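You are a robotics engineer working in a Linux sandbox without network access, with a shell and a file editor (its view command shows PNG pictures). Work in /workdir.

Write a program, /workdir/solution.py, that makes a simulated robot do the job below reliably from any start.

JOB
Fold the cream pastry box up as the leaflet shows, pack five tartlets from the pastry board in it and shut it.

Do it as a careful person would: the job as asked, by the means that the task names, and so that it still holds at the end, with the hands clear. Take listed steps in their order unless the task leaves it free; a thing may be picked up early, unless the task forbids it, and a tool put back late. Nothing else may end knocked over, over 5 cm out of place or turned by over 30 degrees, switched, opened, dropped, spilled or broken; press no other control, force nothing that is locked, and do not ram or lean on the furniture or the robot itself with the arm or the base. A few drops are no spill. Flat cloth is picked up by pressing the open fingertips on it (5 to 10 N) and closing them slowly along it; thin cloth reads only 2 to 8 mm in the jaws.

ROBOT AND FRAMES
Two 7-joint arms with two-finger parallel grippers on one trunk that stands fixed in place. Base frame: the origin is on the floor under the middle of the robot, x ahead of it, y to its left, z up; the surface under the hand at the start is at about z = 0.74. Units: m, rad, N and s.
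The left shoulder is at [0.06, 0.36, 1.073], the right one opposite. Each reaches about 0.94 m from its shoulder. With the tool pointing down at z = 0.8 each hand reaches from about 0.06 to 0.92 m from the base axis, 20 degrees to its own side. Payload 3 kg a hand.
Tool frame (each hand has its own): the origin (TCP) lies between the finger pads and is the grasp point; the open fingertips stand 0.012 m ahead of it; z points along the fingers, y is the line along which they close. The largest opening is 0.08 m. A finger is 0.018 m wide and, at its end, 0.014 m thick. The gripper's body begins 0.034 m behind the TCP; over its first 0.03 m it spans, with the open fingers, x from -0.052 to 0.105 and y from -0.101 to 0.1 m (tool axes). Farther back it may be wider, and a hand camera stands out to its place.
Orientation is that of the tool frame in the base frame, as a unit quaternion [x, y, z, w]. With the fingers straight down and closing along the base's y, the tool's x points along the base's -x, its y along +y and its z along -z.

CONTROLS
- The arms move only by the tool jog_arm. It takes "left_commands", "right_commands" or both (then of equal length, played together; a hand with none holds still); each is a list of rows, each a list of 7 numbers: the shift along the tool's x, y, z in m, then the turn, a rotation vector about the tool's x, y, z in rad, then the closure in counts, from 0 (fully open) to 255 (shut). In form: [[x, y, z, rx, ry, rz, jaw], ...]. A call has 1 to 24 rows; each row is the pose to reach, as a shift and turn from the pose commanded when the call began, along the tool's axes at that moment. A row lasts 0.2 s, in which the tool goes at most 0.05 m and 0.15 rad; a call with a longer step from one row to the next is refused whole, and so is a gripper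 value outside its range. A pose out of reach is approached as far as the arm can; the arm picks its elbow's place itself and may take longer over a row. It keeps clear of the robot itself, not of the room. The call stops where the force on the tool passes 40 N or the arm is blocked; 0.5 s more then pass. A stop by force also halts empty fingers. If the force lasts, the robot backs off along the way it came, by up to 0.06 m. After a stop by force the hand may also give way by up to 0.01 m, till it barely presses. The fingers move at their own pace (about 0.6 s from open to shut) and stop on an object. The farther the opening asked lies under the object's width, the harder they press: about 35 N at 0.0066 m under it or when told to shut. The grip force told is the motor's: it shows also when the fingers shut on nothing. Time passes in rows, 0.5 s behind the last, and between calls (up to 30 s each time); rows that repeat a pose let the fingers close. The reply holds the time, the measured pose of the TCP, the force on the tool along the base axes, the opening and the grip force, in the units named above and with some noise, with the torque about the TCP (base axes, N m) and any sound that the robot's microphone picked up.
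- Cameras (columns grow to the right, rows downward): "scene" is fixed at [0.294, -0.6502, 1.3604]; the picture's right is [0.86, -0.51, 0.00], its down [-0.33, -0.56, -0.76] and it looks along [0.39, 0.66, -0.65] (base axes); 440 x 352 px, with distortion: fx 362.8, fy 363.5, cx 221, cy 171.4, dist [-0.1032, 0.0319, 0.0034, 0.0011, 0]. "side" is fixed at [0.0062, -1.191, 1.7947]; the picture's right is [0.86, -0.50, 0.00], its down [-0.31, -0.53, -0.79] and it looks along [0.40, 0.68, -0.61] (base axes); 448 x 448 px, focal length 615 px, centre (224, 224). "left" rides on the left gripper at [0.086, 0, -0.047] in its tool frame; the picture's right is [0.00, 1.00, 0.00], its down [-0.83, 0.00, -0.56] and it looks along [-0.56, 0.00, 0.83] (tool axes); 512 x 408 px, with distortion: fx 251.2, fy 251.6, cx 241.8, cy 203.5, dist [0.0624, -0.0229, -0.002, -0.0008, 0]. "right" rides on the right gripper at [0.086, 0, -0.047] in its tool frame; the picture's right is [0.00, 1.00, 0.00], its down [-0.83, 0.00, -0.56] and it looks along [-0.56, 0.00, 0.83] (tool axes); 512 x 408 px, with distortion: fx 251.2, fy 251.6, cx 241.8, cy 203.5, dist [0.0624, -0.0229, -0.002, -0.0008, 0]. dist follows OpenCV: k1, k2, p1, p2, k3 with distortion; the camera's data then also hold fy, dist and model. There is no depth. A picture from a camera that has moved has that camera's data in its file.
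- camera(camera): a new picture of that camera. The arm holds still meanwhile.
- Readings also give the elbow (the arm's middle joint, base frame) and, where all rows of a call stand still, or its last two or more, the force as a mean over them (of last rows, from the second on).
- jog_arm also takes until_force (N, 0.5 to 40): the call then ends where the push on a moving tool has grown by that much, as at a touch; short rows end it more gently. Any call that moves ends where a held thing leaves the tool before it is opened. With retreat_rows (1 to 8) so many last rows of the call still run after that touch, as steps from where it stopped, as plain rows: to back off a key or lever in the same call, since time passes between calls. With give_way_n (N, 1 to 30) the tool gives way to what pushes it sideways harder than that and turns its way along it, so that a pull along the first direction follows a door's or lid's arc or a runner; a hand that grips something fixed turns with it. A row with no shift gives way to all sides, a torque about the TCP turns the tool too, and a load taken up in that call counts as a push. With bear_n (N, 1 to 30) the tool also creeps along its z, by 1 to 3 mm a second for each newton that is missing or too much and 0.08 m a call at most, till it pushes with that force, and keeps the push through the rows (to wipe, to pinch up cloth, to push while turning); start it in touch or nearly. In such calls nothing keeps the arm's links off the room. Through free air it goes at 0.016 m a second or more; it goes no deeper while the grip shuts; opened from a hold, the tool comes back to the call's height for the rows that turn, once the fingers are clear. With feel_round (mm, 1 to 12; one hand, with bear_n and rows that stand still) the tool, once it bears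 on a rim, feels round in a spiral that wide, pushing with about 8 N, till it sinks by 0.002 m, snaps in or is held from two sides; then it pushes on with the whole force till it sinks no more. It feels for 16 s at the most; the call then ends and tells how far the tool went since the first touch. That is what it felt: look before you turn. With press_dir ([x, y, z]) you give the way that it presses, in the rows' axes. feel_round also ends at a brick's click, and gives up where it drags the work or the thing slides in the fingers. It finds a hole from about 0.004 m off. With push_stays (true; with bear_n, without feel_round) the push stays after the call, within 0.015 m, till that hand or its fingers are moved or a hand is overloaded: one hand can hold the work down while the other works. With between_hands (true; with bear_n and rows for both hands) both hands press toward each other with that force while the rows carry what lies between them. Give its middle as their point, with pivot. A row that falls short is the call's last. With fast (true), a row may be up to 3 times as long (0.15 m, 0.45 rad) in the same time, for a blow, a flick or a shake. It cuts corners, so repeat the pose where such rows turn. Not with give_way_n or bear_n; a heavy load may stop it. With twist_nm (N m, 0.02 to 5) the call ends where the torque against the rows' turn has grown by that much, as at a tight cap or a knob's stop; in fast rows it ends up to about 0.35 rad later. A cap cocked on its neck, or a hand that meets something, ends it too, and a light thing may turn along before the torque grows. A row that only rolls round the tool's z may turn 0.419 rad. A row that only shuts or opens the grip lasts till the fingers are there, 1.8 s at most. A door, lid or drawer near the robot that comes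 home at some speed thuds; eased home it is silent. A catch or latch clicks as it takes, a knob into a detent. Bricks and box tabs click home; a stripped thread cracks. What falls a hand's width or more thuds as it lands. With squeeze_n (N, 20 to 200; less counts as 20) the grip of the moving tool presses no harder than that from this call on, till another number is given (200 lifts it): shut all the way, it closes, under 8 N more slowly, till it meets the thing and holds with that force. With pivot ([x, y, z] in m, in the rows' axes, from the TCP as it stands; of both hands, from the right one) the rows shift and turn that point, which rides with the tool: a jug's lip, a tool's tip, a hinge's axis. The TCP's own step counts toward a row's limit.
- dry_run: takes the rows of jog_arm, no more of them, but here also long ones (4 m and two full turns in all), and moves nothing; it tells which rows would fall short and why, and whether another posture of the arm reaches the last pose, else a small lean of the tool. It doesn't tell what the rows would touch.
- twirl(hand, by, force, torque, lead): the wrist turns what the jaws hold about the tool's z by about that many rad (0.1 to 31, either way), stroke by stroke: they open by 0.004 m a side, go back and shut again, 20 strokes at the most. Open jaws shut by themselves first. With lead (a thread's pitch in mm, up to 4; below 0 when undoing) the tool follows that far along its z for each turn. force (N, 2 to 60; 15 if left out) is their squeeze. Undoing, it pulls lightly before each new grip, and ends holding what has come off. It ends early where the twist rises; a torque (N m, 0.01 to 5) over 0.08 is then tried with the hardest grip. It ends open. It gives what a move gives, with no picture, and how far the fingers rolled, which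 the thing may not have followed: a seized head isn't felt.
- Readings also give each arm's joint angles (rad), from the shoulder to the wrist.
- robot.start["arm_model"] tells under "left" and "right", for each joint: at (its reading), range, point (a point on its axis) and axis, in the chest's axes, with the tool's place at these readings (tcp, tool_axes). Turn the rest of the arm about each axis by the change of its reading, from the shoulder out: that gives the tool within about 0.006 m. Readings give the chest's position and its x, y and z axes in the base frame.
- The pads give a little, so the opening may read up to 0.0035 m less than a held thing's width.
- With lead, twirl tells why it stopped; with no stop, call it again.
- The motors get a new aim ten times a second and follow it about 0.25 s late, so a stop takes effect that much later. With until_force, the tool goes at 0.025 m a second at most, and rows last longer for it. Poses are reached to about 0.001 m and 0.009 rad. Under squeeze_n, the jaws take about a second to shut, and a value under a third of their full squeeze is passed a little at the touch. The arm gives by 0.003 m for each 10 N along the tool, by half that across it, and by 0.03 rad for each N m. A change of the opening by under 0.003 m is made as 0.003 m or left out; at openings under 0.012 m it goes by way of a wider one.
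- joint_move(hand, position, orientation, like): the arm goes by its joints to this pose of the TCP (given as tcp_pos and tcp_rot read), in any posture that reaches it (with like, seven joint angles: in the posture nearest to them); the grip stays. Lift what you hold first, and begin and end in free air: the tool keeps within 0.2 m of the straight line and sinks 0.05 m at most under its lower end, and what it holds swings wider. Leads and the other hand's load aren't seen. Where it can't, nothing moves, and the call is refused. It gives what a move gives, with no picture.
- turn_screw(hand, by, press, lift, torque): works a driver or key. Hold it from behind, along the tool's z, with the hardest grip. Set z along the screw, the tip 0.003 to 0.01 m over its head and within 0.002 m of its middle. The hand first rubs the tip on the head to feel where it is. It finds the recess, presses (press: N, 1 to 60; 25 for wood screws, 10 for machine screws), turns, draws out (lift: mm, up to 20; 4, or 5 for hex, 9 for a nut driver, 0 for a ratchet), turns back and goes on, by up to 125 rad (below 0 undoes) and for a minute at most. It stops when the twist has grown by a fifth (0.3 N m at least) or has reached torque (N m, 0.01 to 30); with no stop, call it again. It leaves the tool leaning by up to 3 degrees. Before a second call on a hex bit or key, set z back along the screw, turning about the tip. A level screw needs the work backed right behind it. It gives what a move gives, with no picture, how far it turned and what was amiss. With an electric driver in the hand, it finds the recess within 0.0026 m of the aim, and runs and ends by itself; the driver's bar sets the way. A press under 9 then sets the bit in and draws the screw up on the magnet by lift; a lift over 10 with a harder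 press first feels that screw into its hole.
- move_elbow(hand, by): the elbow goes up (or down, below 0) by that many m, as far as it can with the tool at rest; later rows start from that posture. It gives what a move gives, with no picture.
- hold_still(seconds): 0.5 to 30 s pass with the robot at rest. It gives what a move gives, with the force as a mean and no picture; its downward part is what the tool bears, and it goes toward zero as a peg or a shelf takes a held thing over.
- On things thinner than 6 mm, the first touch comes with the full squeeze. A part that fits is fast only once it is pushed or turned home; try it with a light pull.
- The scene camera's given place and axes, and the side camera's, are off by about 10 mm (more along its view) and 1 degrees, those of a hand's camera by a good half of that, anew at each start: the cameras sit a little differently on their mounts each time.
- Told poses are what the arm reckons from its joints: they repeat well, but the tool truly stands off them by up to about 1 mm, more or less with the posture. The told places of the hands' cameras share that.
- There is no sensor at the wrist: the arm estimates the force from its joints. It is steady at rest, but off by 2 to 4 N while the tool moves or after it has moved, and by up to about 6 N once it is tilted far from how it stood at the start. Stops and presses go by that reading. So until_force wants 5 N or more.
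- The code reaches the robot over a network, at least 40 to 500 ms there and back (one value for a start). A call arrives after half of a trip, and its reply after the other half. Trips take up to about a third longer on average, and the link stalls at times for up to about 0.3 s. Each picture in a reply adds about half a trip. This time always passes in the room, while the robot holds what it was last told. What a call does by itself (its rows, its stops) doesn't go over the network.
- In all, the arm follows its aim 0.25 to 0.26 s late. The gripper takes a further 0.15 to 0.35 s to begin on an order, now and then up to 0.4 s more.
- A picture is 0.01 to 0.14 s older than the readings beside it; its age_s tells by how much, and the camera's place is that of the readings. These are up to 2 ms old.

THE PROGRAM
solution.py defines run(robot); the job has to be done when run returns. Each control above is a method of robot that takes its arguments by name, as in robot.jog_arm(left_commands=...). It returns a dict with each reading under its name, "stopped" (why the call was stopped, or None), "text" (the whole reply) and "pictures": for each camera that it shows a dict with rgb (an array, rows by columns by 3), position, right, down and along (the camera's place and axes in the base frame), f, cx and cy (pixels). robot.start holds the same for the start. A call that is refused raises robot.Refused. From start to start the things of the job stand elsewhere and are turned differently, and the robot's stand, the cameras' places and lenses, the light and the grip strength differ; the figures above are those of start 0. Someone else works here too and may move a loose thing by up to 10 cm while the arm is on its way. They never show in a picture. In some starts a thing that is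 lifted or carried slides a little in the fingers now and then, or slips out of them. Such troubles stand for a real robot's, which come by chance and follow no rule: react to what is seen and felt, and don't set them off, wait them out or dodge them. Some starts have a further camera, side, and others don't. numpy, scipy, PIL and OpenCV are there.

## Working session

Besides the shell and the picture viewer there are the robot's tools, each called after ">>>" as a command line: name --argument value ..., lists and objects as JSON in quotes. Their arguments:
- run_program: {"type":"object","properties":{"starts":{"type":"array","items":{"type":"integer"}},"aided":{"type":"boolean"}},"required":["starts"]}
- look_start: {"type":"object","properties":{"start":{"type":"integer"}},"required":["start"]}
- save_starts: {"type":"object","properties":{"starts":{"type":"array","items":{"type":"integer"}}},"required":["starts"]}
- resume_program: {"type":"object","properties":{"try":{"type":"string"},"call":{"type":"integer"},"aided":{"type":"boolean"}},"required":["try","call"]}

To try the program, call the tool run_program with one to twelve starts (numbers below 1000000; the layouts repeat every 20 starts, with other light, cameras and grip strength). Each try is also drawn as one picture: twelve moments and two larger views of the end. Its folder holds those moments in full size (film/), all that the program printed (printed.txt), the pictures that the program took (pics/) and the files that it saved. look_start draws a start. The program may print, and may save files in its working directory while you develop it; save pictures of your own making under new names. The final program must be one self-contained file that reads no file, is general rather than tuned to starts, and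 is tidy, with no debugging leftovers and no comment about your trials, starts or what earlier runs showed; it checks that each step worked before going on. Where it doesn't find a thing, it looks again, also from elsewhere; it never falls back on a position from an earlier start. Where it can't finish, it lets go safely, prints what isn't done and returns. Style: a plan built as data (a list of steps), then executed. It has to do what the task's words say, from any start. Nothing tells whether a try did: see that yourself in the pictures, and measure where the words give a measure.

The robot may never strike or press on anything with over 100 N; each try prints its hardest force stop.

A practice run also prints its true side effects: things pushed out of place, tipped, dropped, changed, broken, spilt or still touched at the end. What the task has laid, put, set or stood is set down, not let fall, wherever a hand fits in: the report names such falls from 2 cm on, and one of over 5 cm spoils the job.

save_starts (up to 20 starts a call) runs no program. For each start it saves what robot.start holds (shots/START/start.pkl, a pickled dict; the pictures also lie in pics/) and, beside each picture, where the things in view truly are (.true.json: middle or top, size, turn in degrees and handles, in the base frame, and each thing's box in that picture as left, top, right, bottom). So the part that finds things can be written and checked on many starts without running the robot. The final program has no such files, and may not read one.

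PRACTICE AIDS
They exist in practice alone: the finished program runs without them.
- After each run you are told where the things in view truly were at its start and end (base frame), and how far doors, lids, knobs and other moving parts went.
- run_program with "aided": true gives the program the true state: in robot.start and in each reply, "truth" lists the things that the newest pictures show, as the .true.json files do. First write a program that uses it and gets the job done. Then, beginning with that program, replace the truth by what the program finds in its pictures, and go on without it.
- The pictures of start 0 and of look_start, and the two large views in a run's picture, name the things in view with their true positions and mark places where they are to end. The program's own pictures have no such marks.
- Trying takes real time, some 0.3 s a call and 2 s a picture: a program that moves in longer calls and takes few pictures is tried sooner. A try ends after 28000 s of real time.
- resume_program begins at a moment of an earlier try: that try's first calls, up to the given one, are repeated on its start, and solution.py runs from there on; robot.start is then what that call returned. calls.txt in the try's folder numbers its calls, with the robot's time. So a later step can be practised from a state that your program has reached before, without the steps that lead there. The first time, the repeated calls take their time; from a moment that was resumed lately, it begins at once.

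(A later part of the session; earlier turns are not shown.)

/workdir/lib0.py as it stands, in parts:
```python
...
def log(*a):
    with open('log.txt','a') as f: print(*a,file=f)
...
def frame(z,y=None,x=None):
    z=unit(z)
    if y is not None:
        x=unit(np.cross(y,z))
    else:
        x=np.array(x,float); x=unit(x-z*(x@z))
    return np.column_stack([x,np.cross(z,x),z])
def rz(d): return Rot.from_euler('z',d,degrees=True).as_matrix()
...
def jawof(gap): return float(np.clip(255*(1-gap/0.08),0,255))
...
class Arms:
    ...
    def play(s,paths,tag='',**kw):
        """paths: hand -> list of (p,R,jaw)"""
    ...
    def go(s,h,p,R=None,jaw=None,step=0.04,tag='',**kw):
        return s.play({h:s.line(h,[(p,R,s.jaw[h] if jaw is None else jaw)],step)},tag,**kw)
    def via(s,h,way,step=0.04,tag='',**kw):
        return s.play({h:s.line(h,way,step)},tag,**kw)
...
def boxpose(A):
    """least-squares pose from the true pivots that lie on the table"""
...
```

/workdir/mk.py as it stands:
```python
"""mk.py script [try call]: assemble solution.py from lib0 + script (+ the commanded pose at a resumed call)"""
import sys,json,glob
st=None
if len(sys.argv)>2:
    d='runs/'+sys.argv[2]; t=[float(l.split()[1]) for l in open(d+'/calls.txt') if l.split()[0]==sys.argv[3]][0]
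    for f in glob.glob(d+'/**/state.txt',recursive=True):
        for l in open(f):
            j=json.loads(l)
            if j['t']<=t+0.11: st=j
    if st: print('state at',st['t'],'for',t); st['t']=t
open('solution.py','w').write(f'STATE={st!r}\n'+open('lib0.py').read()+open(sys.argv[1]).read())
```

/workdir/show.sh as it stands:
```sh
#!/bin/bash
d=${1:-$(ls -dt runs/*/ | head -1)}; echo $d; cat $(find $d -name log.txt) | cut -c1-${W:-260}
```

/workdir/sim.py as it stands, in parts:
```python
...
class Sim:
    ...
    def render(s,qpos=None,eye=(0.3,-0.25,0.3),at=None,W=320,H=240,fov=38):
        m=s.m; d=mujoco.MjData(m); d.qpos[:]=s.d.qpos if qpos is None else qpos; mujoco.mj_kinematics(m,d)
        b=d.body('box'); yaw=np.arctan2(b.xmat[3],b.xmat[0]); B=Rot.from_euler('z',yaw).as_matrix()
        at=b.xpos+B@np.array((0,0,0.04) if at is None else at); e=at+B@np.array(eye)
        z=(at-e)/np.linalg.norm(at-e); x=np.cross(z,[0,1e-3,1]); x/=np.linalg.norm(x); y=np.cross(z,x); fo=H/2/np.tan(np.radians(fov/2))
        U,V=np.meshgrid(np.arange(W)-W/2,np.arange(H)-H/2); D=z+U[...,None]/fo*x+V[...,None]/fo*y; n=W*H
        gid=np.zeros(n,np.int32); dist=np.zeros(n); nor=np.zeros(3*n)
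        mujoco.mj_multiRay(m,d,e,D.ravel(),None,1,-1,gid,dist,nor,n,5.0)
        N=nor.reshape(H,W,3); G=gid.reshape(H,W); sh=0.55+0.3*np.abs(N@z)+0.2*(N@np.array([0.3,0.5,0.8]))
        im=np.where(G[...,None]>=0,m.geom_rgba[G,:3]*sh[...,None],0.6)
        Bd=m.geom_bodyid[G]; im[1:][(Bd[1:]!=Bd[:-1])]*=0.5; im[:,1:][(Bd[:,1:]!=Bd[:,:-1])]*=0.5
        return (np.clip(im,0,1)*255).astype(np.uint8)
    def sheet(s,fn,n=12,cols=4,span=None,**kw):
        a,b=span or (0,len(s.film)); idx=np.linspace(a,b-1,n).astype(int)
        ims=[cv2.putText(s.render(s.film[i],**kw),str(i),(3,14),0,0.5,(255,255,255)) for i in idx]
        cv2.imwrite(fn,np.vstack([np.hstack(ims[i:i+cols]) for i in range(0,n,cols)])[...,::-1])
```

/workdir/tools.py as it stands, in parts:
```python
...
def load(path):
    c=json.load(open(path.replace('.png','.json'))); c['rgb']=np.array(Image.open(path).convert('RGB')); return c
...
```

```bash
cd /workdir && ls tmp runs/002_start0/pics runs/003_start0/pics runs/004_start0/pics; cat runs/004_start0/calls.txt; sed -n '/^def run/,$p' runs/004_start0/solution.py; cat runs/010_start0/log.txt | cut -c1-200; cat runs/011_start0/log.txt | cut -c1-200
```

```text
runs/002_start0/pics:
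000_left.json
000_left.png
000_right.json
000_right.png
000_scene.json
000_scene.png
000_side.json
000_side.png
002_right.json
002_right.png
004_right.json
004_right.png
007_right.json
007_right.png
009_right.json
009_right.png
011_right.json
011_right.png
014_right.json
014_right.png
016_right.json
016_right.png
018_right.json
018_right.png

runs/003_start0/pics:
000_left.json
000_left.png
000_right.json
000_right.png
000_scene.json
000_scene.png
000_side.json
000_side.png
005_left.json
005_left.png
008_left.json
008_left.png
012_left.json
012_left.png
016_left.json
016_left.png
019_left.json
019_left.png
023_left.json
023_left.png
028_left.json
028_left.png

runs/004_start0/pics:
000_left.json
000_left.png
000_right.json
000_right.png
000_scene.json
000_scene.png
000_side.json
000_side.png
013_right.json
013_right.png
021_right.json
021_right.png
028_right.json
028_right.png
034_right.json
034_right.png
041_right.json
041_right.png
048_right.json
048_right.png

tmp:
a.png
b.png
lay.py
s0_left.png
s0_right.png
s0_scene.png
s0_side.png
scenes.png
1 2.0 s jog_arm
2 3.0 s jog_arm
3 5.1 s jog_arm
4 6.3 s hold_still
5 7.1 s jog_arm
6 10.9 s jog_arm
7 13.1 s jog_arm
8 15.6 s jog_arm
9 16.8 s hold_still
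10 16.9 s camera
11 17.8 s jog_arm
12 19.3 s jog_arm
13 20.9 s jog_arm
14 22.5 s jog_arm
15 24.2 s jog_arm
16 25.8 s jog_arm
17 25.9 s camera
18 27.0 s jog_arm
19 27.9 s jog_arm
20 29.3 s jog_arm
21 32.9 s hold_still
22 33.0 s camera
23 36.1 s jog_arm
24 37.0 s jog_arm
25 38.8 s jog_arm
26 42.4 s hold_still
27 42.5 s camera
28 46.3 s jog_arm
29 47.1 s jog_arm
30 49.3 s jog_arm
31 52.9 s hold_still
32 53.1 s camera
33 57.2 s jog_arm
34 58.0 s jog_arm
35 60.4 s jog_arm
36 64.1 s hold_still
37 64.2 s camera
def run(robot):
    A=Arms(robot)
    b=A.parts['box']; B=rz(b['yaw']); o=np.array(b['centre'])*[1,1,0]+[0,0,0.74]
    W=lambda x,y,z:o+B@np.array([x,y,z])/1000
    RL=B@rx(38)@frame([0,0,-1],x=[0,1,0]); tip=lambda R,*a:W(*a)-R[:,2]*0.012
    RR=B@frame([0,0,-1],x=[1,0,0])
    A.go('right',tip(RR,165,45,60),RR,255)
    A.go('right',tip(RR,165,45,8),RR,255)
    r=A.go('right',tip(RR,165,45,-6),RR,until_force=5,step=0.002,tag='touch')
    r=robot.hold_still(seconds=0.6); print(r['text'])
    A.go('right',tip(RR,165,45,3),RR,255)
    A.go('left',tip(RL,-45,-50,150),RL,255)
    A.go('left',tip(RL,-45,-50,20),RL,255)
    r=A.go('left',tip(RL,-45,-50,0),RL,until_force=6,step=0.002,tag='hold')
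    r=robot.hold_still(seconds=0.6); print(r['text'])
    A.cam('right')
    def arc(th,dr=0):
        t=np.radians(th); r=48+dr
        return tip(RR,96.5+r*np.cos(t)+9+1.5*np.sin(t),45,0.6+r*np.sin(t))
    A.go('right',tip(RR,158,45,0.6))
    A.go('right',arc(0,-1.5),step=0.002)
    for th in (10,20,40,60):
        A.via('right',[(arc(t,-1.5),) for t in np.linspace(th-(10 if th<=20 else 20),th,6)[1:]],tag=f'arc{th}')
    A.cam('right')
    for th in (60,90,110,130):
        t=np.radians(th); p=tip(RR,96.5+48*np.cos(t)+9+1.5,45,48*np.sin(t)-(8 if th<=90 else 2))
        A.go('right',p,step=0.005,tag=f'push{th}')
        A.go('right',p,step=0.005,tag=f'push{th}')
        A.go('right',tip(RR,160,45,25),step=0.01,tag='release')
        r=robot.hold_still(seconds=3);A.note(r);print(A.angles())
        A.cam('right')
[67.6] free r: e[-0.6 -0.1 -0.4] 0.1 F[-0.7  0.3  1.9] g80.0  | box [0.674, -0.06, 0.741] 171.0 t0 RS=69
[69.2] still  L [3.4, 0.86, 18.42] R [-0.72, 0.34, 1.92] box [0.674, -0.06, 0.741] 171.0 t0 RS=69
[77.8] still  L [2.93, 0.91, 18.54] R [-0.73, 0.35, 1.96] box [0.674, -0.06, 0.741] 171.0 t0 RS=69
[81.8]  l: e[ -1.2  -1.9 -10.1] 0.9 F[-1.5 -0.5  2.2] g0.0  | box [0.672, -0.06, 0.742] 171.0 t0 RS=69
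[83.0] still  L [-1.46, -0.71, 2.26] R [-0.05, 1.01, 2.19] box [0.672, -0.06, 0.742] 171.0 t0 RS=69
[87.0]  r: e[-0.3 -0.4 -0.3] 0.2 F[-1.3  1.4  0.2] g0.0  | box [0.672, -0.06, 0.742] 171.0 t0 RS=69
[90.6] hold l: e[-4.7 -3.2  7.9] 1.0 F[-1.3  1.2  5. ] g0.3  | box [0.672, -0.059, 0.742] 171.0 t0 RS=69 stopped in row 14 (left hand): the force on the tool passed its limit at 40 N (the readings are
[93.2] push120 r: e[ 0.3  0.3 -1. ] 0.3 F[-0.9  1.3  2.4] g0.0  | box [0.693, -0.063, 0.742] 171.0 t0 RS=90
[94.4] still  L [1.83, -0.28, 1.78] R [-0.91, 1.25, 2.26] box [0.693, -0.063, 0.742] 171.0 t0 RS=90
[96.7] free r: e[-0.2  0.6 -1.2] 0.2 F[0.5 1.4 2.7] g0.0  | box [0.695, -0.064, 0.742] 171.0 t0 RS=69
[99.3] still  L [0.85, -0.57, 1.28] R [0.51, 1.44, 2.67] box [0.695, -0.064, 0.742] 171.0 t0 RS=69
[103.5] push150 r: e[ 0.1 -0.1 -1.1] 0.2 F[-1.6  1.3  3.3] g0.0  | box [0.74, -0.072, 0.742] 171.0 t0 RFE=-4 RS=88
[104.8] still  L [0.98, 1.39, 1.03] R [-0.64, 1.33, 2.16] box [0.74, -0.072, 0.742] 171.0 t0 RFE=-4 RS=88
[107.4] free r: e[-0.3  0.3 -1.1] 0.2 F[-1.1 -0.8  0.6] g0.0  | box [0.74, -0.073, 0.742] 171.0 t0 RFE=-1 RS=69
[110.0] still  L [0.45, 1.7, 1.54] R [-0.81, -0.88, 0.57] box [0.74, -0.073, 0.742] 171.0 t0 RFE=-1 RS=69
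[115.0] push170 r: e[0.9 0.5 6.6] 1.6 F[-8.  -1.8 15.4] g0.0  | box [0.789, -0.08, 0.742] 174.0 t0 RFE=-36 RS=92
[116.3] still  L [1.18, 2.85, 2.44] R [-8.06, -1.8, 15.51] box [0.789, -0.08, 0.742] 174.0 t0 RFE=-36 RS=92
[119.1] free r: e[ 0.3 -0.4 -0.4] 0.0 F[-0.2  1.5  2.1] g0.0  | box [0.79, -0.083, 0.742] 174.0 t0 RFE=-18 RS=76
[121.9] still  L [-1.23, 2.6, 1.14] R [-0.25, 1.55, 2.03] box [0.79, -0.083, 0.742] 174.0 t0 RFE=-18 RS=76
[127.2] push170 r: e[-8.   8.3 14.2] 4.4 F[-4.  -0.4  3.5] g0.0  | box [0.819, -0.093, 0.742] 177.0 t0 RFE=-26 RS=115 stopped in row 23 (right hand): the force on the tool passed its limit at 40 N (th
[138.4] still  L [-0.29, -0.23, 1.21] R [-2.94, 0.41, 2.13] box [0.819, -0.093, 0.741] 177.0 t0 RFE=-25 RS=116
[141.1] free r: e[-0.6 -1.  -0.7] 0.8 F[-0.7 -0.2  0.9] g0.0  | box [0.819, -0.094, 0.742] 177.0 t0 RFE=-19 RS=76
[143.7] still  L [-1.99, 0.11, 1.9] R [-0.67, -0.09, 0.71] box [0.819, -0.094, 0.742] 177.0 t0 RFE=-19 RS=76
[67.0]  l: e[ -5.7  -0.9 -14.3] 0.9 F[-1.7 -0.4  2. ] g0.0  | box [0.678, -0.062, 0.742] 170.0 t0 RS=74
[69.3] hold l: e[-0.6 -2.1 11. ] 0.3 F[ 0.4 -0.7  1.4] g1.2  | box [0.681, -0.062, 0.742] 170.0 t0 RS=71 stopped in row 8 (left hand): the force on the tool passed its limit at 40 N (the readings are 
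[72.2] push140 r: e[ 0.4  0.2 -0.2] 0.0 F[0.2 2.5 0.7] g80.0  | box [0.733, -0.068, 0.742] 173.0 t0 RS=76
[74.4] free r: e[ 0.7 -0.4 -0.2] 0.0 F[0.3 0.3 0.6] g80.0  | box [0.734, -0.068, 0.742] 173.0 t0 RS=69
[77.8] push155 r: e[ 0.2 -0.7  2.5] 0.4 F[-3.8  1.4  6. ] g80.0  | box [0.756, -0.071, 0.741] 174.0 t0 RBE=-2 RFE=-7 RS=137
[80.3] free r: e[ 0.2 -0.5 -0.5] 0.2 F[0.4 1.2 1.4] g80.0  | box [0.756, -0.071, 0.742] 174.0 t0 RBE=-1 RFE=-1 RS=73
[83.5] push170 r: e[ 0.2  1.2 12.4] 1.4 F[-9.9 -1.4 26. ] g80.0  | box [0.775, -0.071, 0.741] 175.0 t0 LBE=1 RBE=-9 RFE=-21 RS=143
[86.2] free r: e[ 0.6 -0.3  0.2] 0.0 F[-1.1 -0.6  1.3] g80.0  | box [0.776, -0.072, 0.742] 175.0 t0 RBE=-1 RFE=-7 RS=77
[89.4] push178 r: e[ 1.5  1.8 18. ] 1.8 F[-9.8 -0.2 31. ] g80.0  | box [0.792, -0.071, 0.741] 176.0 t0 LBE=1 RBE=-13 RFE=-26 RS=147
[92.0] free r: e[ 0.8  0.2 -0.4] 0.2 F[0.2 0.9 0.4] g80.0  | box [0.793, -0.074, 0.742] 177.0 t0 RBE=-5 RFE=-10 RS=81
[95.2] push178 r: e[ 1.1  2.1 18.2] 1.8 F[-11.2  -1.   30.6] g80.0  | box [0.809, -0.074, 0.741] 176.0 t0 LBE=1 RBE=-17 RFE=-29 RS=147
[103.9] still  L [0.84, 0.11, 1.65] R [-0.63, 1.92, 20.18] box [0.809, -0.074, 0.741] 176.0 t0 LBE=1 RBE=-74 RFE=-74 RS=161
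[106.7] free r: e[ 0.3 -0.5  0.1] 0.0 F[-0.8  0.7  1.8] g80.0  | box [0.809, -0.074, 0.742] 176.0 t0 RBE=-39 RFE=-39 RS=95
```

View /workdir/runs/002_start0/pics/014_right.png

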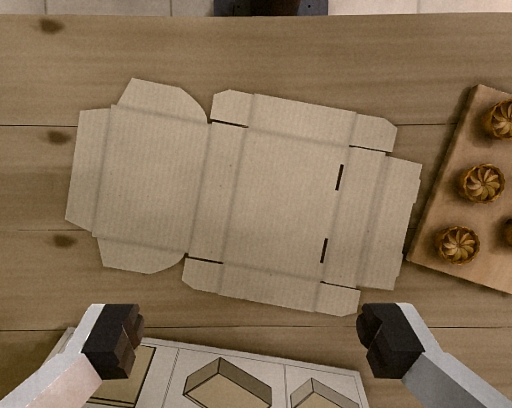

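View /workdir/tmp/a.png

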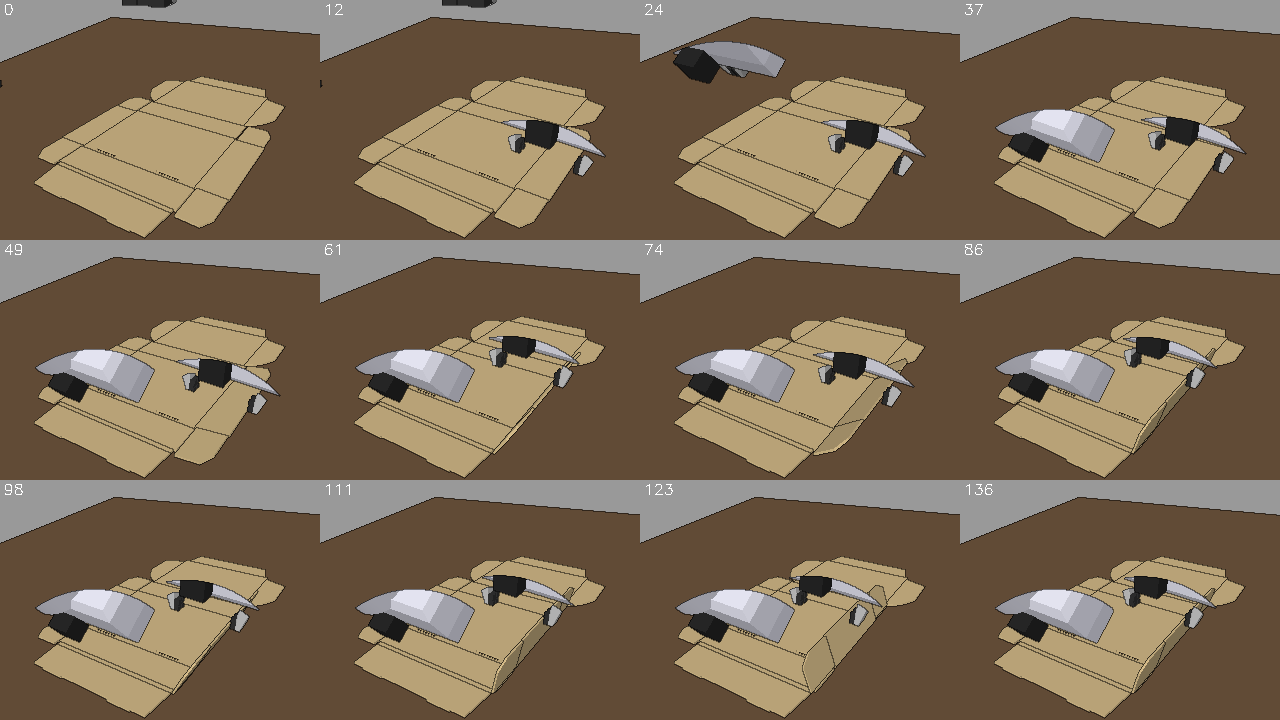

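View /workdir/runs/009_start0/film.png

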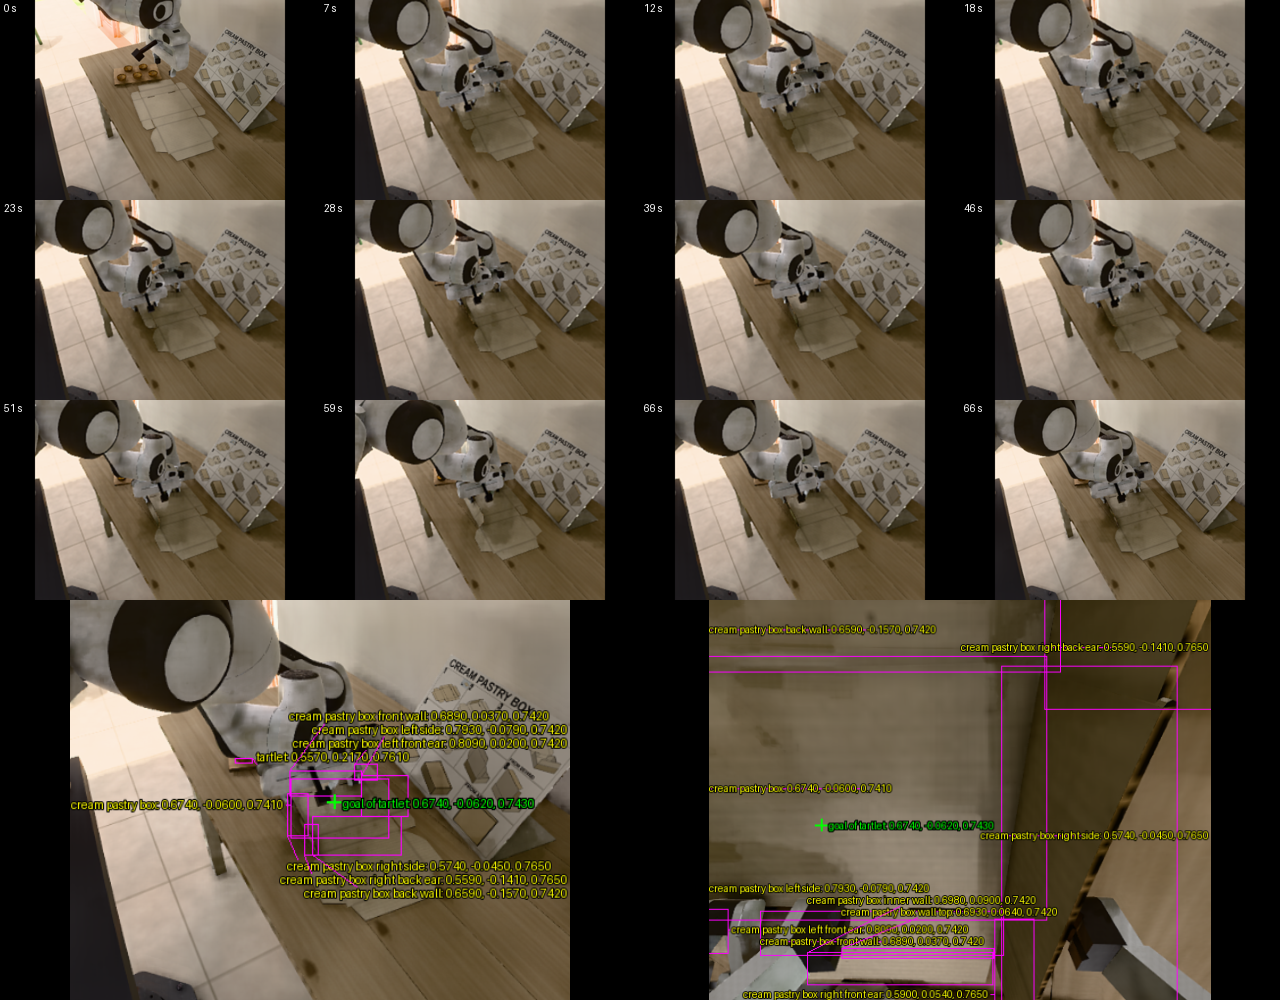

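```bash
cd /workdir && cat tmp/lay.py | head -40; python3 - <<'E'
import json,glob,pickle,numpy as np
for s in range(20):
    T={}
    for f in glob.glob(f'shots/{s}/pics/*.true.json'):
        for t in json.load(open(f))['things']:
            T[(t['name'],tuple(t.get('centre',t.get('top'))))]=t
    names=sorted({k[0] for k in T if not k[0].startswith('cream pastry box ')})
    b=[t for k,t in T.items() if k[0]=='cream pastry box']
    ta=np.array([k[1] for k in T if k[0]=='tartlet'])
    o=[(k[0],k[1],t.get('size'),t.get('yaw')) for k,t in T.items() if k[0] not in('tartlet','cream pastry box') and not k[0].startswith('cream pastry box ')]
    print(s,b[0]['centre'] if b else None,b[0]['yaw']%360 if b else None,len(ta),ta.mean(0).round(3) if len(ta) else '',ta[:,:2].min(0),ta[:,:2].max(0),o)
E
```

```text
import json,glob,numpy as np
for s in range(20):
    th={}
    tarts=set()
    for f in glob.glob(f'shots/{s}/pics/*.true.json'):
        for t in json.load(open(f))['things']:
            if t['name']=='tartlet': tarts.add((tuple(t['centre']),tuple(t['size'])))
            else: th[t['name']]=t
    b=th['cream pastry box']
    print(s,b['centre'],b['size'],b['yaw'],th['cream pastry box inside']['size'],len(tarts),np.round(np.mean([t[0] for t in tarts],0),3), list(tarts)[0][1], len(th))
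    if s in (0,8,14):
        y=np.radians(b['yaw']);R=np.array([[np.cos(y),-np.sin(y),0],[np.sin(y),np.cos(y),0],[0,0,1]])
        for n,t in sorted(th.items()):
            if 'pivot' in t:
                f=lambda p:np.round((np.array(p)-b['centre'])@R*1000).astype(int)
                print('   ',n,'c',f(t['centre']),'piv',f(t['pivot']),'ax',np.round(np.array(t['axis'])@R,1),'h',[f(h) for h in t.get('handles',[])],t['now'],t['shut_open'])
            else: print('   ',n,t)
0 [0.665, -0.058, 0.741] 169.0 5 [0.647 0.221 0.761] [0.557 0.164] [0.717 0.28 ] []
1 [0.592, -0.176, 0.741] 169.0 5 [0.639 0.234 0.761] [0.549 0.171] [0.704 0.294] [('pastry board', (0.642, 0.241, 0.746), [0.16, 0.25, 0.012], -113.0)]
2 [0.658, -0.16, 0.741] 180.0 5 [0.682 0.267 0.761] [0.62  0.203] [0.743 0.357] [('pastry board', (0.69, 0.264, 0.746), [0.16, 0.25, 0.012], 157.0)]
3 [0.682, -0.168, 0.741] 178.0 5 [0.641 0.094 0.761] [0.56  0.055] [0.727 0.145] [('pastry board', (0.64, 0.102, 0.746), [0.16, 0.25, 0.012], -85.0)]
4 [0.68, -0.269, 0.741] 143.0 5 [0.649 0.116 0.761] [0.587 0.039] [0.735 0.18 ] [('pastry board', (0.644, 0.122, 0.746), [0.16, 0.25, 0.012], -52.0)]
5 [0.699, -0.012, 0.741] 190.0 5 [0.734 0.292 0.761] [0.644 0.234] [0.805 0.348] []
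6 [0.706, -0.226, 0.741] 119.0 5 [0.752 0.176 0.761] [0.663 0.114] [0.812 0.246] []
7 [0.692, -0.195, 0.741] 140.0 5 [0.577 0.133 0.761] [0.49  0.059] [0.639 0.196] [('pastry board', (0.582, 0.14, 0.746), [0.16, 0.25, 0.012], -124.0)]
8 [0.635, -0.189, 0.741] 235.0 5 [0.659 0.281 0.761] [0.569 0.222] [0.728 0.339] [('pastry board', (0.662, 0.274, 0.746), [0.16, 0.25, 0.012], 109.0)]
9 [0.681, -0.176, 0.741] 182.0 5 [0.724 0.194 0.761] [0.662 0.133] [0.813 0.26 ] [('pastry board', (0.72, 0.187, 0.746), [0.16, 0.25, 0.012], 64.0)]
10 [0.695, -0.199, 0.741] 164.0 5 [0.729 0.21  0.761] [0.69  0.129] [0.78  0.296] [('pastry board', (0.736, 0.21, 0.746), [0.16, 0.25, 0.012], 176.0)]
11 [0.693, -0.293, 0.741] 197.0 5 [0.728 0.194 0.761] [0.694 0.109] [0.777 0.276] []
12 [0.698, -0.251, 0.741] 187.0 5 [0.792 0.093 0.761] [0.743 0.008] [0.826 0.176] []
13 [0.631, -0.102, 0.741] 162.0 5 [0.659 0.227 0.761] [0.589 0.168] [0.749 0.283] []
14 [0.679, -0.044, 0.741] 176.0 5 [0.605 0.337 0.761] [0.541 0.275] [0.68  0.424] []
15 [0.684, -0.161, 0.741] 209.0 5 [0.756 0.28  0.761] [0.675 0.197] [0.819 0.343] []
16 [0.557, -0.168, 0.741] 165.0 5 [0.645 0.165 0.761] [0.563 0.127] [0.731 0.216] [('pastry board', (0.644, 0.173, 0.746), [0.16, 0.25, 0.012], -86.0)]
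17 [0.642, -0.057, 0.741] 144.0 5 [0.677 0.264 0.761] [0.588 0.205] [0.745 0.324] []
18 [0.638, -0.123, 0.741] 198.0 5 [0.697 0.232 0.761] [0.638 0.142] [0.753 0.302] [('pastry board', (0.689, 0.235, 0.746), [0.16, 0.25, 0.012], -18.0)]
19 [0.678, -0.194, 0.741] 171.0 5 [0.751 0.2   0.761] [0.69 0.11] [0.815 0.263] []
```

View /workdir/tmp/b.png

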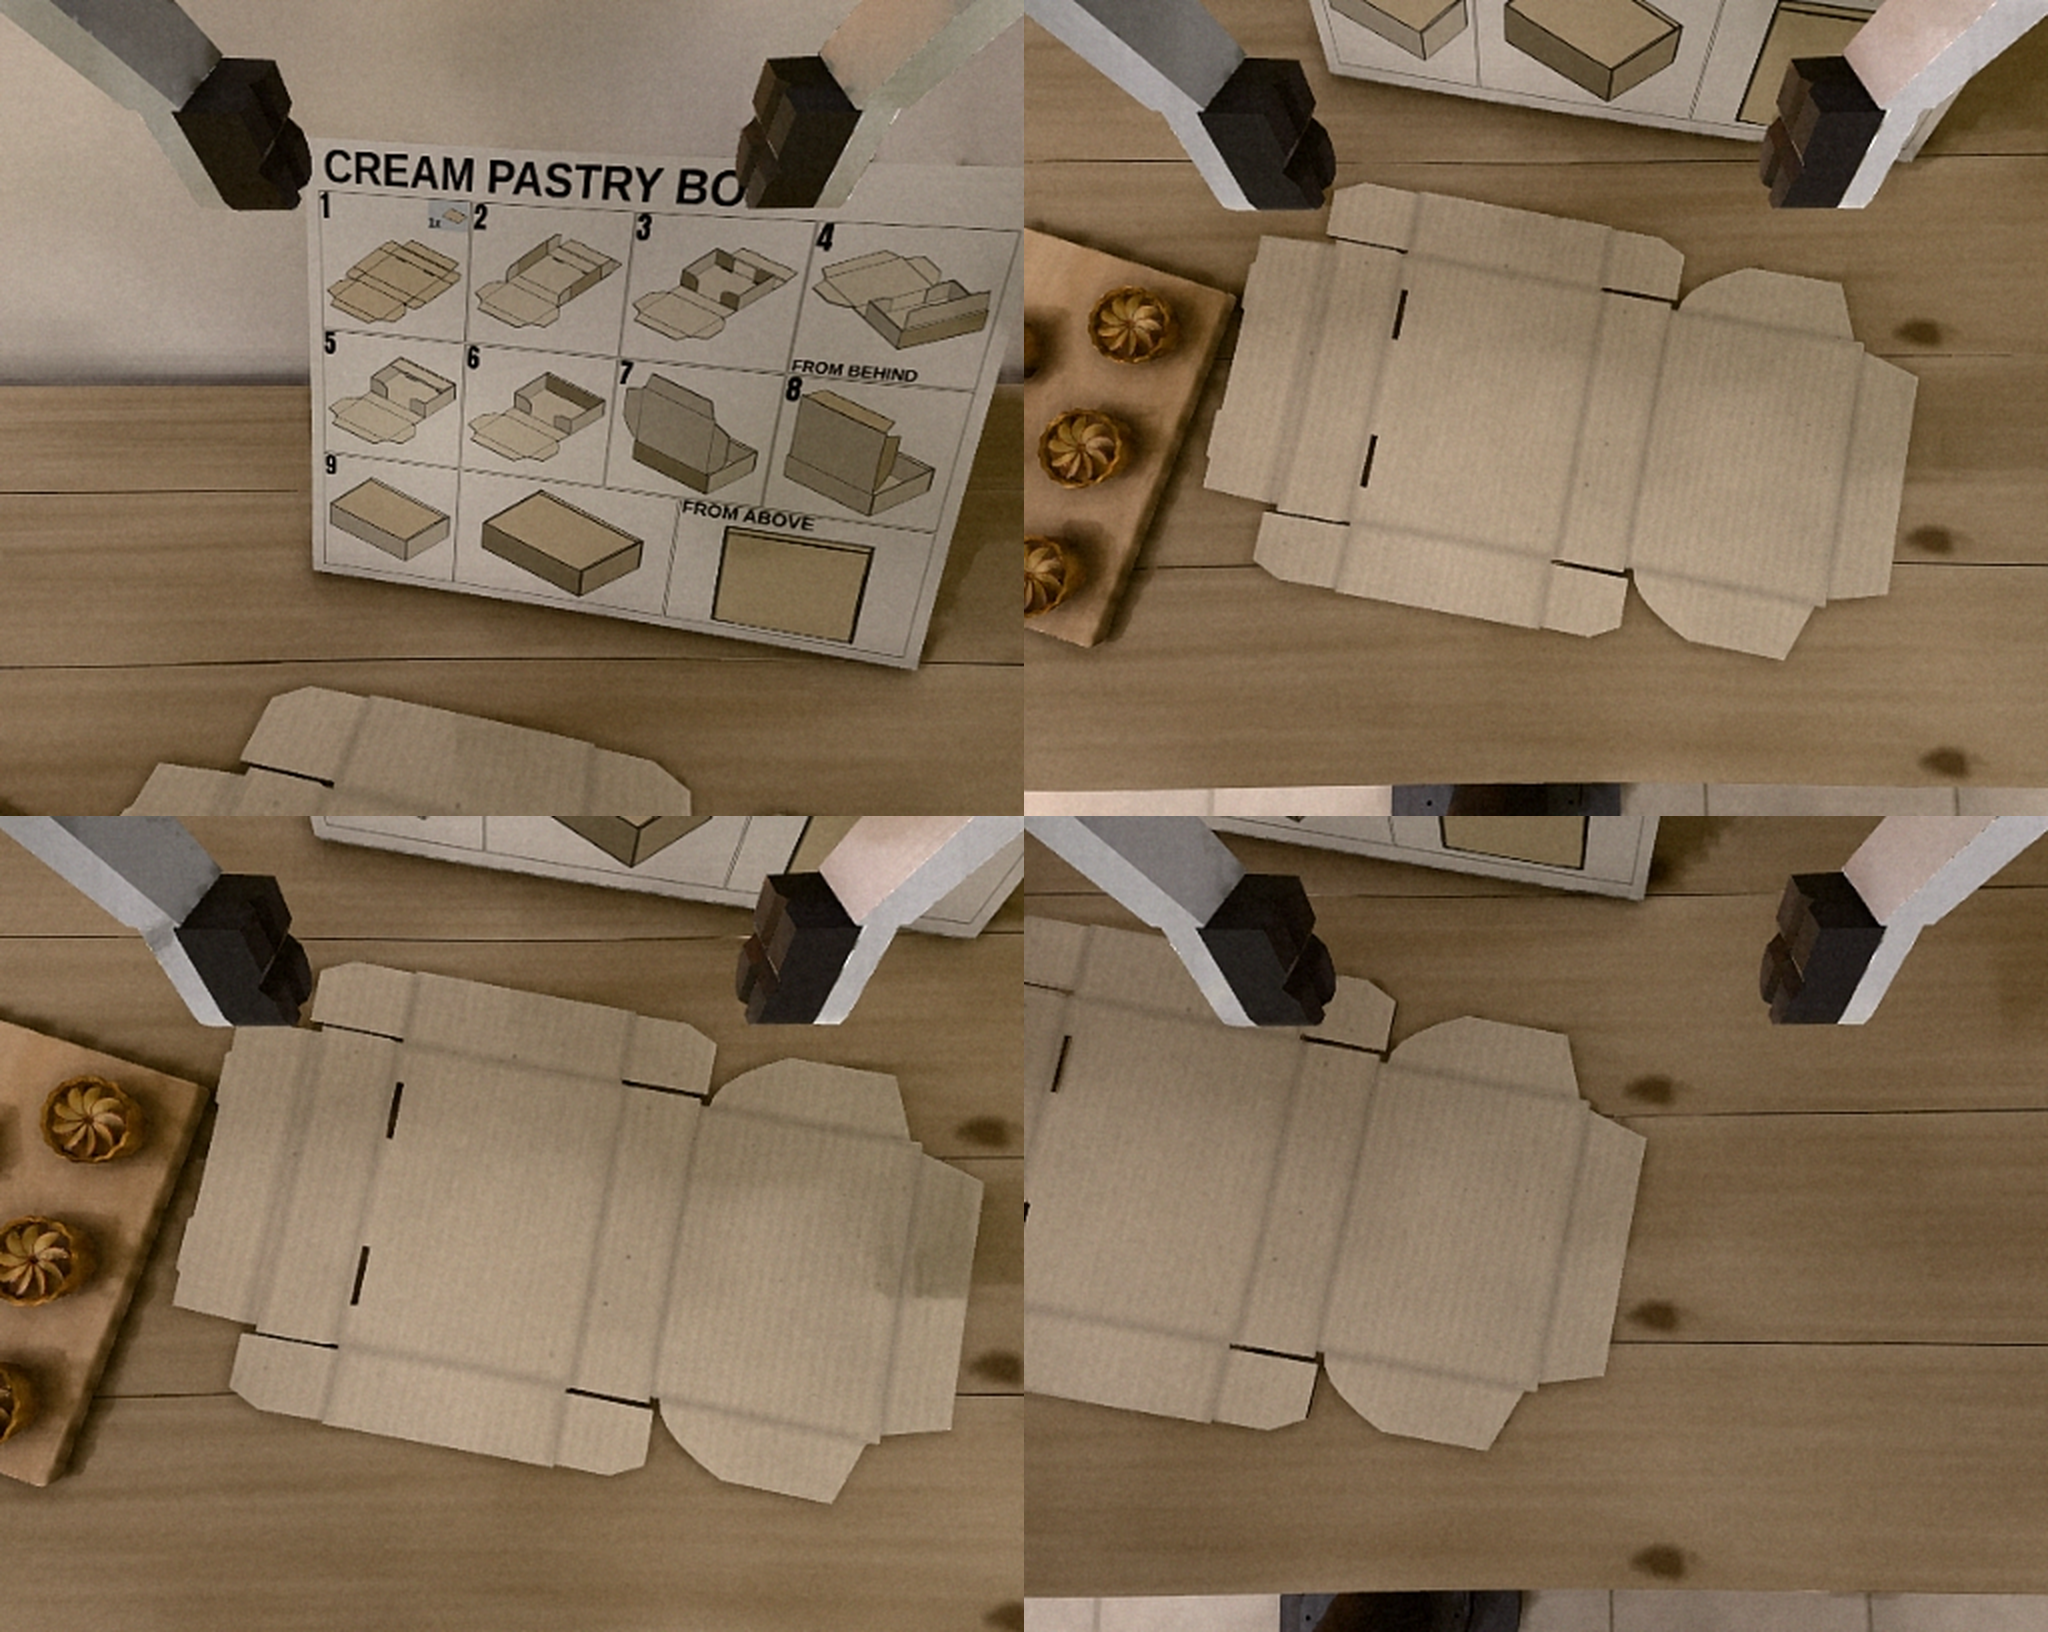

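```bash
cd /workdir && cat >> lib0.py <<'E'
Z=np.array([0,0,1.])
def compass(P,u,al,g,cam):
    """hand pose with the inner finger's back corner at P, leaning inward by al deg, gap g mm; u outward"""
    a=np.radians(al); z=-Z*np.cos(a)+u*np.sin(a); e=u*np.cos(a)+Z*np.sin(a)
    return P+e*(0.014+g/2000)-z*0.0123,frame(z,x=cam),jawof(g/1000)
def drag(A,h,goal,yaw,at=(0,50),press=5):
    o,B=boxpose(A); at=np.array([*at,0])/1000
    R=frame(-Z,x=B[:,0]); p=o+B@at+Z*0.0153
    A.via(h,[(p+Z*0.05,R,0),(p+Z*0.008,)])
    A.go(h,p-Z*press/1000,step=0.003,tag='press')
    o,B=boxpose(A); T=rz(yaw)@B.T
    A.go(h,np.array([*goal,0.74])+T@(A.p[h]-o),T@A.R[h],step=0.015,tag='drag')
    A.go(h,A.p[h]+Z*0.06,tag='up')
E
cat > e.py <<'E'
def run(robot):
    A=Arms(robot)
    drag(A,'right',(0.62,-0.2),180)
    for k,(D,g0,amax) in enumerate(((36,80,30),(36,80,30),(36,80,30))):
        o,B=boxpose(A); log('== stroke',k,o)
        W=lambda x,y,z:o+B@np.array([x,y,z])/1000
        u=B[:,0]; cam=B[:,1]; dz=11
        C=lambda al,g,z=3-dz:compass(W(96.5-D,0,z),u,al,g,cam)
        th0=np.radians(A.parts['right side']['now'])
        A.via('right',[C(-1,g0,60),C(-1,g0,10)])
        A.via('right',[C(-1,g0)],step=0.003,tag='press')
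        g=48*np.cos(th0)+D-14
        A.play({'right':[C(-1,g-4)]*5},tag=f'squeeze {g-4:.1f}'); log('grip',A.last['right_gripper_force'])
        psi0=np.arctan2(48*np.sin(th0),D+48*np.cos(th0))
        def gap(al):
            ps=psi0+np.radians(al+1); th=ps+np.arcsin(D*np.sin(ps)/48)
            return np.hypot(D+48*np.cos(th),48*np.sin(th))*np.cos(psi0)-14-4,np.degrees(th)
        for a0,a1 in((-1,7),(7,14),(14,22),(22,30)):
            als=np.linspace(a0,a1,5)[1:]
            A.play({'right':[C(al,gap(min(al+3,a1))[0]) for al in als]},tag=f'tilt {a1} g{gap(a1)[0]:.1f} th{gap(a1)[1]:.0f}'); log('grip',A.last['right_gripper_force'])
        A.via('right',[C(20,80),C(10,80),C(5,80,20)],step=0.01,tag='release')
E
python3 mk.py e.py
cat > t1.py <<'E'
import time,sys
STATE=None
exec(open('lib0.py').read()); log=lambda *a:print(*[str(x)[:330] for x in a])
from sim import Sim
robot=Sim((0.665,-0.058),169)
exec(open(sys.argv[1]).read())
t=time.time(); run(robot); robot.sheet('tmp/a.png',eye=(0.15,-0.45,0.15))
E
sed -i 's/mujoco.mj_kinematics(m,d)/mujoco.mj_forward(m,d)/' sim.py; python3 t1.py e.py
```

```text
[2.3]  r: e[ 0. -0.  0.] 0.0 F[-0. -0.  0.] g80.0  | box [0.665, -0.058, 0.741] 169.0 t0  {}
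[3.8] press r: e[ 0. -0.  5.] 0.0 F[-0.  -0.  12.5] g80.0  | box [0.665, -0.058, 0.741] 169.0 t0  {R.fingera|box 6, R.fingerb|back wall 6}
[6.4] drag r: e[0.6 1.9 5. ] 0.0 F[ 1.4  4.8 12.5] g79.8  | box [0.624, -0.171, 0.741] 177.8 t0  {R.fingera|box 37, R.fingerb|back wall 24, R.fingerb|lid 21}
[7.3] up r: e[-0.  0.  0.] 0.0 F[ 0.  0. -0.] g80.0  | box [0.624, -0.172, 0.741] 177.8 t0  {}
== stroke 0 [ 0.62388355 -0.17162666  0.74      ]
[10.3]  r: e[0. 0. 0.] 0.0 F[ 0. -0.  0.] g80.0  | box [0.624, -0.172, 0.741] 177.8 t0  {}
[12.2] press r: e[-0.2  0.  10.5] 0.7 F[-0.3  0.  26.3] g80.0  | box [0.624, -0.172, 0.741] 177.8 t0  {R.fingerb|box 18, R.fingera|table 9}
[13.7] squeeze 66.0 r: e[-4.4  0.2 10.4] 0.8 F[-10.9   0.4  26. ] g69.7  | box [0.622, -0.171, 0.741] 177.9 t0  {R.fingerb|box 34, R.fingera|table 5, R.pada|right side 10}Traceback (most recent call last):
  File "/workdir/t1.py", line 7, in <module>
    t=time.time(); run(robot); robot.sheet('tmp/a.png',eye=(0.15,-0.45,0.15))
                   ~~~^^^^^^^
  File "<string>", line 13, in run
KeyError: 'right_gripper_force'
```

>>> run_program --starts '[0]' --aided true

```text
start 0: the program crashed; ended at 39 s after 25 calls; force stops 5, the hardest at 52 N; side effects: tart box is still touched; tart box right side is still touched; picture: runs/012_start0/film.png
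truly, at the start (base frame, m): cream pastry box middle [0.665, -0.058, 0.741], turned 169.0 degrees; tartlet middle [0.637, 0.191, 0.761], turned -83.0 degrees; cream pastry box inside top [0.665, -0.059, 0.743], turned 169.0 degrees; tartlet middle [0.717, 0.164, 0.761], turned -58.0 degrees; tartlet middle [0.557, 0.217, 0.761], turned -108.0 degrees; tartlet middle [0.702, 0.253, 0.761], turned -8.0 degrees; tartlet middle [0.622, 0.28, 0.761], turned -33.0 degrees; cream pastry box back wall middle [0.646, -0.154, 0.741], turned to -0.0 degrees (shut 90.0, open 0.0); cream pastry box right back ear middle [0.528, -0.131, 0.741], turned to 0.0 degrees (shut 90.0, open 0.0); cream pastry box right lid wing middle [0.52, -0.228, 0.741], turned to 0.0 degrees (shut 90.0, open 0.0); cream pastry box lid middle [0.629, -0.246, 0.741], turned to 0.0 degrees (shut 90.0, open 0.0); cream pastry box right side middle [0.546, -0.035, 0.741], turned to 0.0 degrees (shut 90.0, open 0.0); cream pastry box lid flap middle [0.612, -0.333, 0.741], turned to 0.0 degrees (shut 90.0, open 0.0); cream pastry box left back ear middle [0.765, -0.176, 0.741], turned to 0.0 degrees (shut 90.0, open 0.0); cream pastry box left lid wing middle [0.736, -0.269, 0.741], turned to 0.0 degrees (shut 90.0, open 0.0); cream pastry box left side middle [0.783, -0.081, 0.741], turned to 0.0 degrees (shut 90.0, open 0.0)
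truly, at the end (base frame, m): cream pastry box middle [0.652, -0.156, 0.741], turned 174.0 degrees; tartlet middle [0.637, 0.191, 0.761], turned -83.0 degrees; cream pastry box inside top [0.652, -0.158, 0.743], turned 174.0 degrees; tartlet middle [0.717, 0.164, 0.761], turned -58.0 degrees; tartlet middle [0.557, 0.217, 0.761], turned -108.0 degrees; tartlet middle [0.702, 0.253, 0.761], turned -8.0 degrees; tartlet middle [0.622, 0.28, 0.761], turned -33.0 degrees; cream pastry box right side middle [0.532, -0.144, 0.742], turned to 0.8 degrees (shut 90.0, open 0.0); cream pastry box right back ear middle [0.522, -0.241, 0.742], turned to 0.1 degrees (shut 90.0, open 0.0); cream pastry box right front ear middle [0.542, -0.045, 0.742], turned to 0.0 degrees (shut 90.0, open 0.0); cream pastry box back wall middle [0.642, -0.254, 0.741], turned to -0.0 degrees (shut 90.0, open 0.0); cream pastry box front wall middle [0.662, -0.059, 0.742], turned to 0.0 degrees (shut 90.0, open 0.0); cream pastry box wall top middle [0.665, -0.031, 0.742], turned to 0.0 degrees (shut 90.0, open 0.0); cream pastry box inner wall middle [0.667, -0.005, 0.742], turned to 0.0 degrees (shut 90.0, open 0.0); cream pastry box right lid wing middle [0.522, -0.338, 0.742], turned to 0.1 degrees (shut 90.0, open 0.0); cream pastry box lid middle [0.632, -0.347, 0.741], turned to 0.0 degrees (shut 90.0, open 0.0)
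truly, parts that move: cream pastry box back wall turns from 90 (shut) to 0 (open) degrees: -0 at the start, -0 to -0 on the way, -0 at the end; cream pastry box right back ear turns from 90 (shut) to 0 (open) degrees: 0 at the start, 0 to 0.1 on the way, 0.1 at the end; cream pastry box right lid wing turns from 90 (shut) to 0 (open) degrees: 0 at the start, 0 to 0.1 on the way, 0.1 at the end; cream pastry box lid turns from 90 (shut) to 0 (open) degrees: 0 at the start, 0 to 0 on the way, 0 at the end; cream pastry box right side turns from 90 (shut) to 0 (open) degrees: 0 at the start, 0 to 0.8 on the way, 0.8 at the end; cream pastry box lid flap turns from 90 (shut) to 0 (open) degrees: 0 at the start, 0 to 0 on the way, 0 at the end; cream pastry box left back ear turns from 90 (shut) to 0 (open) degrees: 0 at the start, 0 to 0 on the way, 0 at the end; cream pastry box left lid wing turns from 90 (shut) to 0 (open) degrees: 0 at the start, 0 to 0.1 on the way, 0.1 at the end
Traceback (most recent call last):
  File "solution.py", line 136, in run
    A.play({'right':[C(al,gap(min(al+3,a1))[0]) for al in als]},tag=f'tilt {a1} g{gap(a1)[0]:.1f} th{gap(a1)[1]:.0f}'); log('grip',A.last['right_gripper_force'])
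    ~~~~~~^^^^^^^^^^^^^^^^^^^^^^^^^^^^^^^^^^^^^^^^^^^^^^^^^^^^^^^^^^^^^^^^^^^^^^^^^^^^^^^^^^^^^^^^^^^^^^^^^^^^^^^^^^^^
  File "solution.py", line 57, in play
    s.last=s.r.jog_arm(**args,**kw); s.note(s.last); s.n+=1
           ~~~~~~~~~~~^^^^^^^^^^^^^
Refused: row 1 steps farther than a row can; nothing moved
```

```bash
cd /workdir && ./show.sh
```

```text
runs/012_start0/
[2.2]  r: e[0.4 0.2 0. ] 0.2 F[-0.2  0.5  1. ] g80.0  | box [0.665, -0.058, 0.741] 169.0 t0 
[3.8] press r: e[0.1 0.4 4.6] 0.2 F[-4.5 -0.7 11.6] g80.0  | box [0.665, -0.058, 0.741] 169.0 t0 
[6.5] drag r: e[1.5 1.5 4.6] 0.3 F[ 1.6  3.5 10.5] g79.8  | box [0.637, -0.159, 0.741] 175.0 t0 
[7.5] up r: e[-0.3 -0.4 -1. ] 0.3 F[-0.1 -0.8  2.4] g80.0  | box [0.637, -0.159, 0.742] 175.0 t0 
== stroke 0 [ 0.63690001 -0.15916259  0.74      ]
[10.7]  r: e[ 0.  -0.2  0.2] 0.2 F[1.2 0.6 2.2] g80.0  | box [0.637, -0.159, 0.742] 175.0 t0 
[12.8] press r: e[ 1.1 -0.  10.1] 0.6 F[-5.5 -2.7 25.5] g79.5  | box [0.637, -0.159, 0.741] 175.0 t0 
[13.9] squeeze 66.0 r: e[-1.1  1.  10.4] 0.8 F[-0.2  0.7  1.4] g77.7  | box [0.64, -0.159, 0.741] 175.0 t0  stopped in row 3 (right hand): the force on the tool passed its limit at 40 N (the readings are from after the stop)
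grip 0.1
[15.3] tilt 7 g65.4 th14 r: e[3.1 1.2 8.3] 1.5 F[-3.4 -2.4 19.4] g65.3  | box [0.64, -0.158, 0.741] 175.0 t0 
grip 0.1
[16.7] tilt 14 g63.9 th26 r: e[2.4 1.2 7.6] 1.7 F[-4.4 -2.2 20. ] g64.7  | box [0.64, -0.158, 0.741] 175.0 t0 
grip 0.1
[18.2] tilt 22 g61.0 th40 r: e[2.6 1.  7.7] 1.3 F[-4.6  0.3 21.5] g60.3  | box [0.64, -0.158, 0.741] 175.0 t0 
grip 0.0
[19.6] tilt 30 g57.1 th54 r: e[2.3 1.3 7.9] 1.0 F[-4.4 -0.4 22. ] g55.4  | box [0.64, -0.158, 0.741] 175.0 t0 
grip 0.1
[21.6] release r: e[-0.1 -0.2 -0.7] 0.3 F[ 1.  -0.7  1.1] g80.0  | box [0.639, -0.158, 0.742] 175.0 t0 
== stroke 1 [ 0.63904725 -0.15846637  0.74      ]
[22.9]  r: e[-0.   0.5  0. ] 0.1 F[-0.2  1.5  0.9] g80.0  | box [0.639, -0.158, 0.742] 175.0 t0 
[24.9] press r: e[ 0.6  0.2 10.2] 0.6 F[-6.7 -4.4 26.2] g79.5  | box [0.64, -0.158, 0.741] 175.0 t0 
[25.9] squeeze 66.0 r: e[-4.2  0.5 10.7] 0.9 F[0.  1.2 1.8] g76.6  | box [0.641, -0.158, 0.742] 175.0 t0  stopped in row 2 (right hand): the force on the tool passed its limit at 40 N (the readings are from after the stop)
grip 3.9
[27.3] tilt 7 g65.4 th14 r: e[3.7 1.  8.3] 1.7 F[ 1.1 -0.8 21.8] g65.8  | box [0.643, -0.157, 0.741] 175.0 t0 
grip 0.2
[28.8] tilt 14 g63.8 th26 r: e[4.  1.  7.6] 1.4 F[ 2.3  0.2 20.9] g62.6  | box [0.642, -0.157, 0.741] 175.0 t0 
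grip 0.0
[30.2] tilt 22 g61.0 th40 r: e[3.2 1.3 7.3] 1.5 F[-3.  -0.7 26.4] g61.2  | box [0.642, -0.157, 0.741] 175.0 t0 
grip 0.1
[31.6] tilt 30 g57.0 th54 r: e[3.6 1.1 7.4] 1.2 F[-0.5 -1.5 24.2] g55.1  | box [0.642, -0.157, 0.741] 175.0 t0 
grip 0.0
[32.7] release r: e[19.4  0.7 -1.5] 19.5 F[1.4 1.5 4. ] g73.7  | box [0.646, -0.157, 0.742] 175.0 t0  stopped in row 2 (right hand): the force on the tool passed its limit at 52 N (the readings are from after the stop)
== stroke 2 [ 0.64615302 -0.15677483  0.74      ]
[34.5]  r: e[-2.2 -0.1 -3. ] 1.5 F[0.9 0.3 0.3] g80.0  | box [0.646, -0.157, 0.742] 175.0 t0 
[36.5] press r: e[-0.8 -0.3 10.2] 0.5 F[-8.4 -3.9 29.7] g78.9  | box [0.646, -0.157, 0.741] 175.0 t0 
[37.5] squeeze 66.0 r: e[-2.3  0.2 10.4] 1.0 F[-0.1  1.   0.8] g65.8  | box [0.648, -0.157, 0.742] 174.0 t0  stopped in row 2 (right hand): the force on the tool passed its limit at 40 N (the readings are from after the stop)
grip 0.3
[38.6] tilt 7 g65.4 th14 r: e[-0.8  1.5  4.7] 7.6 F[-0.3  2.3  1.3] g65.8  | box [0.652, -0.156, 0.742] 174.0 t0 RS=1 stopped in row 3 (right hand): the force on the tool passed its limit at 40 N (the readings are from after the stop)
grip 0.1
```

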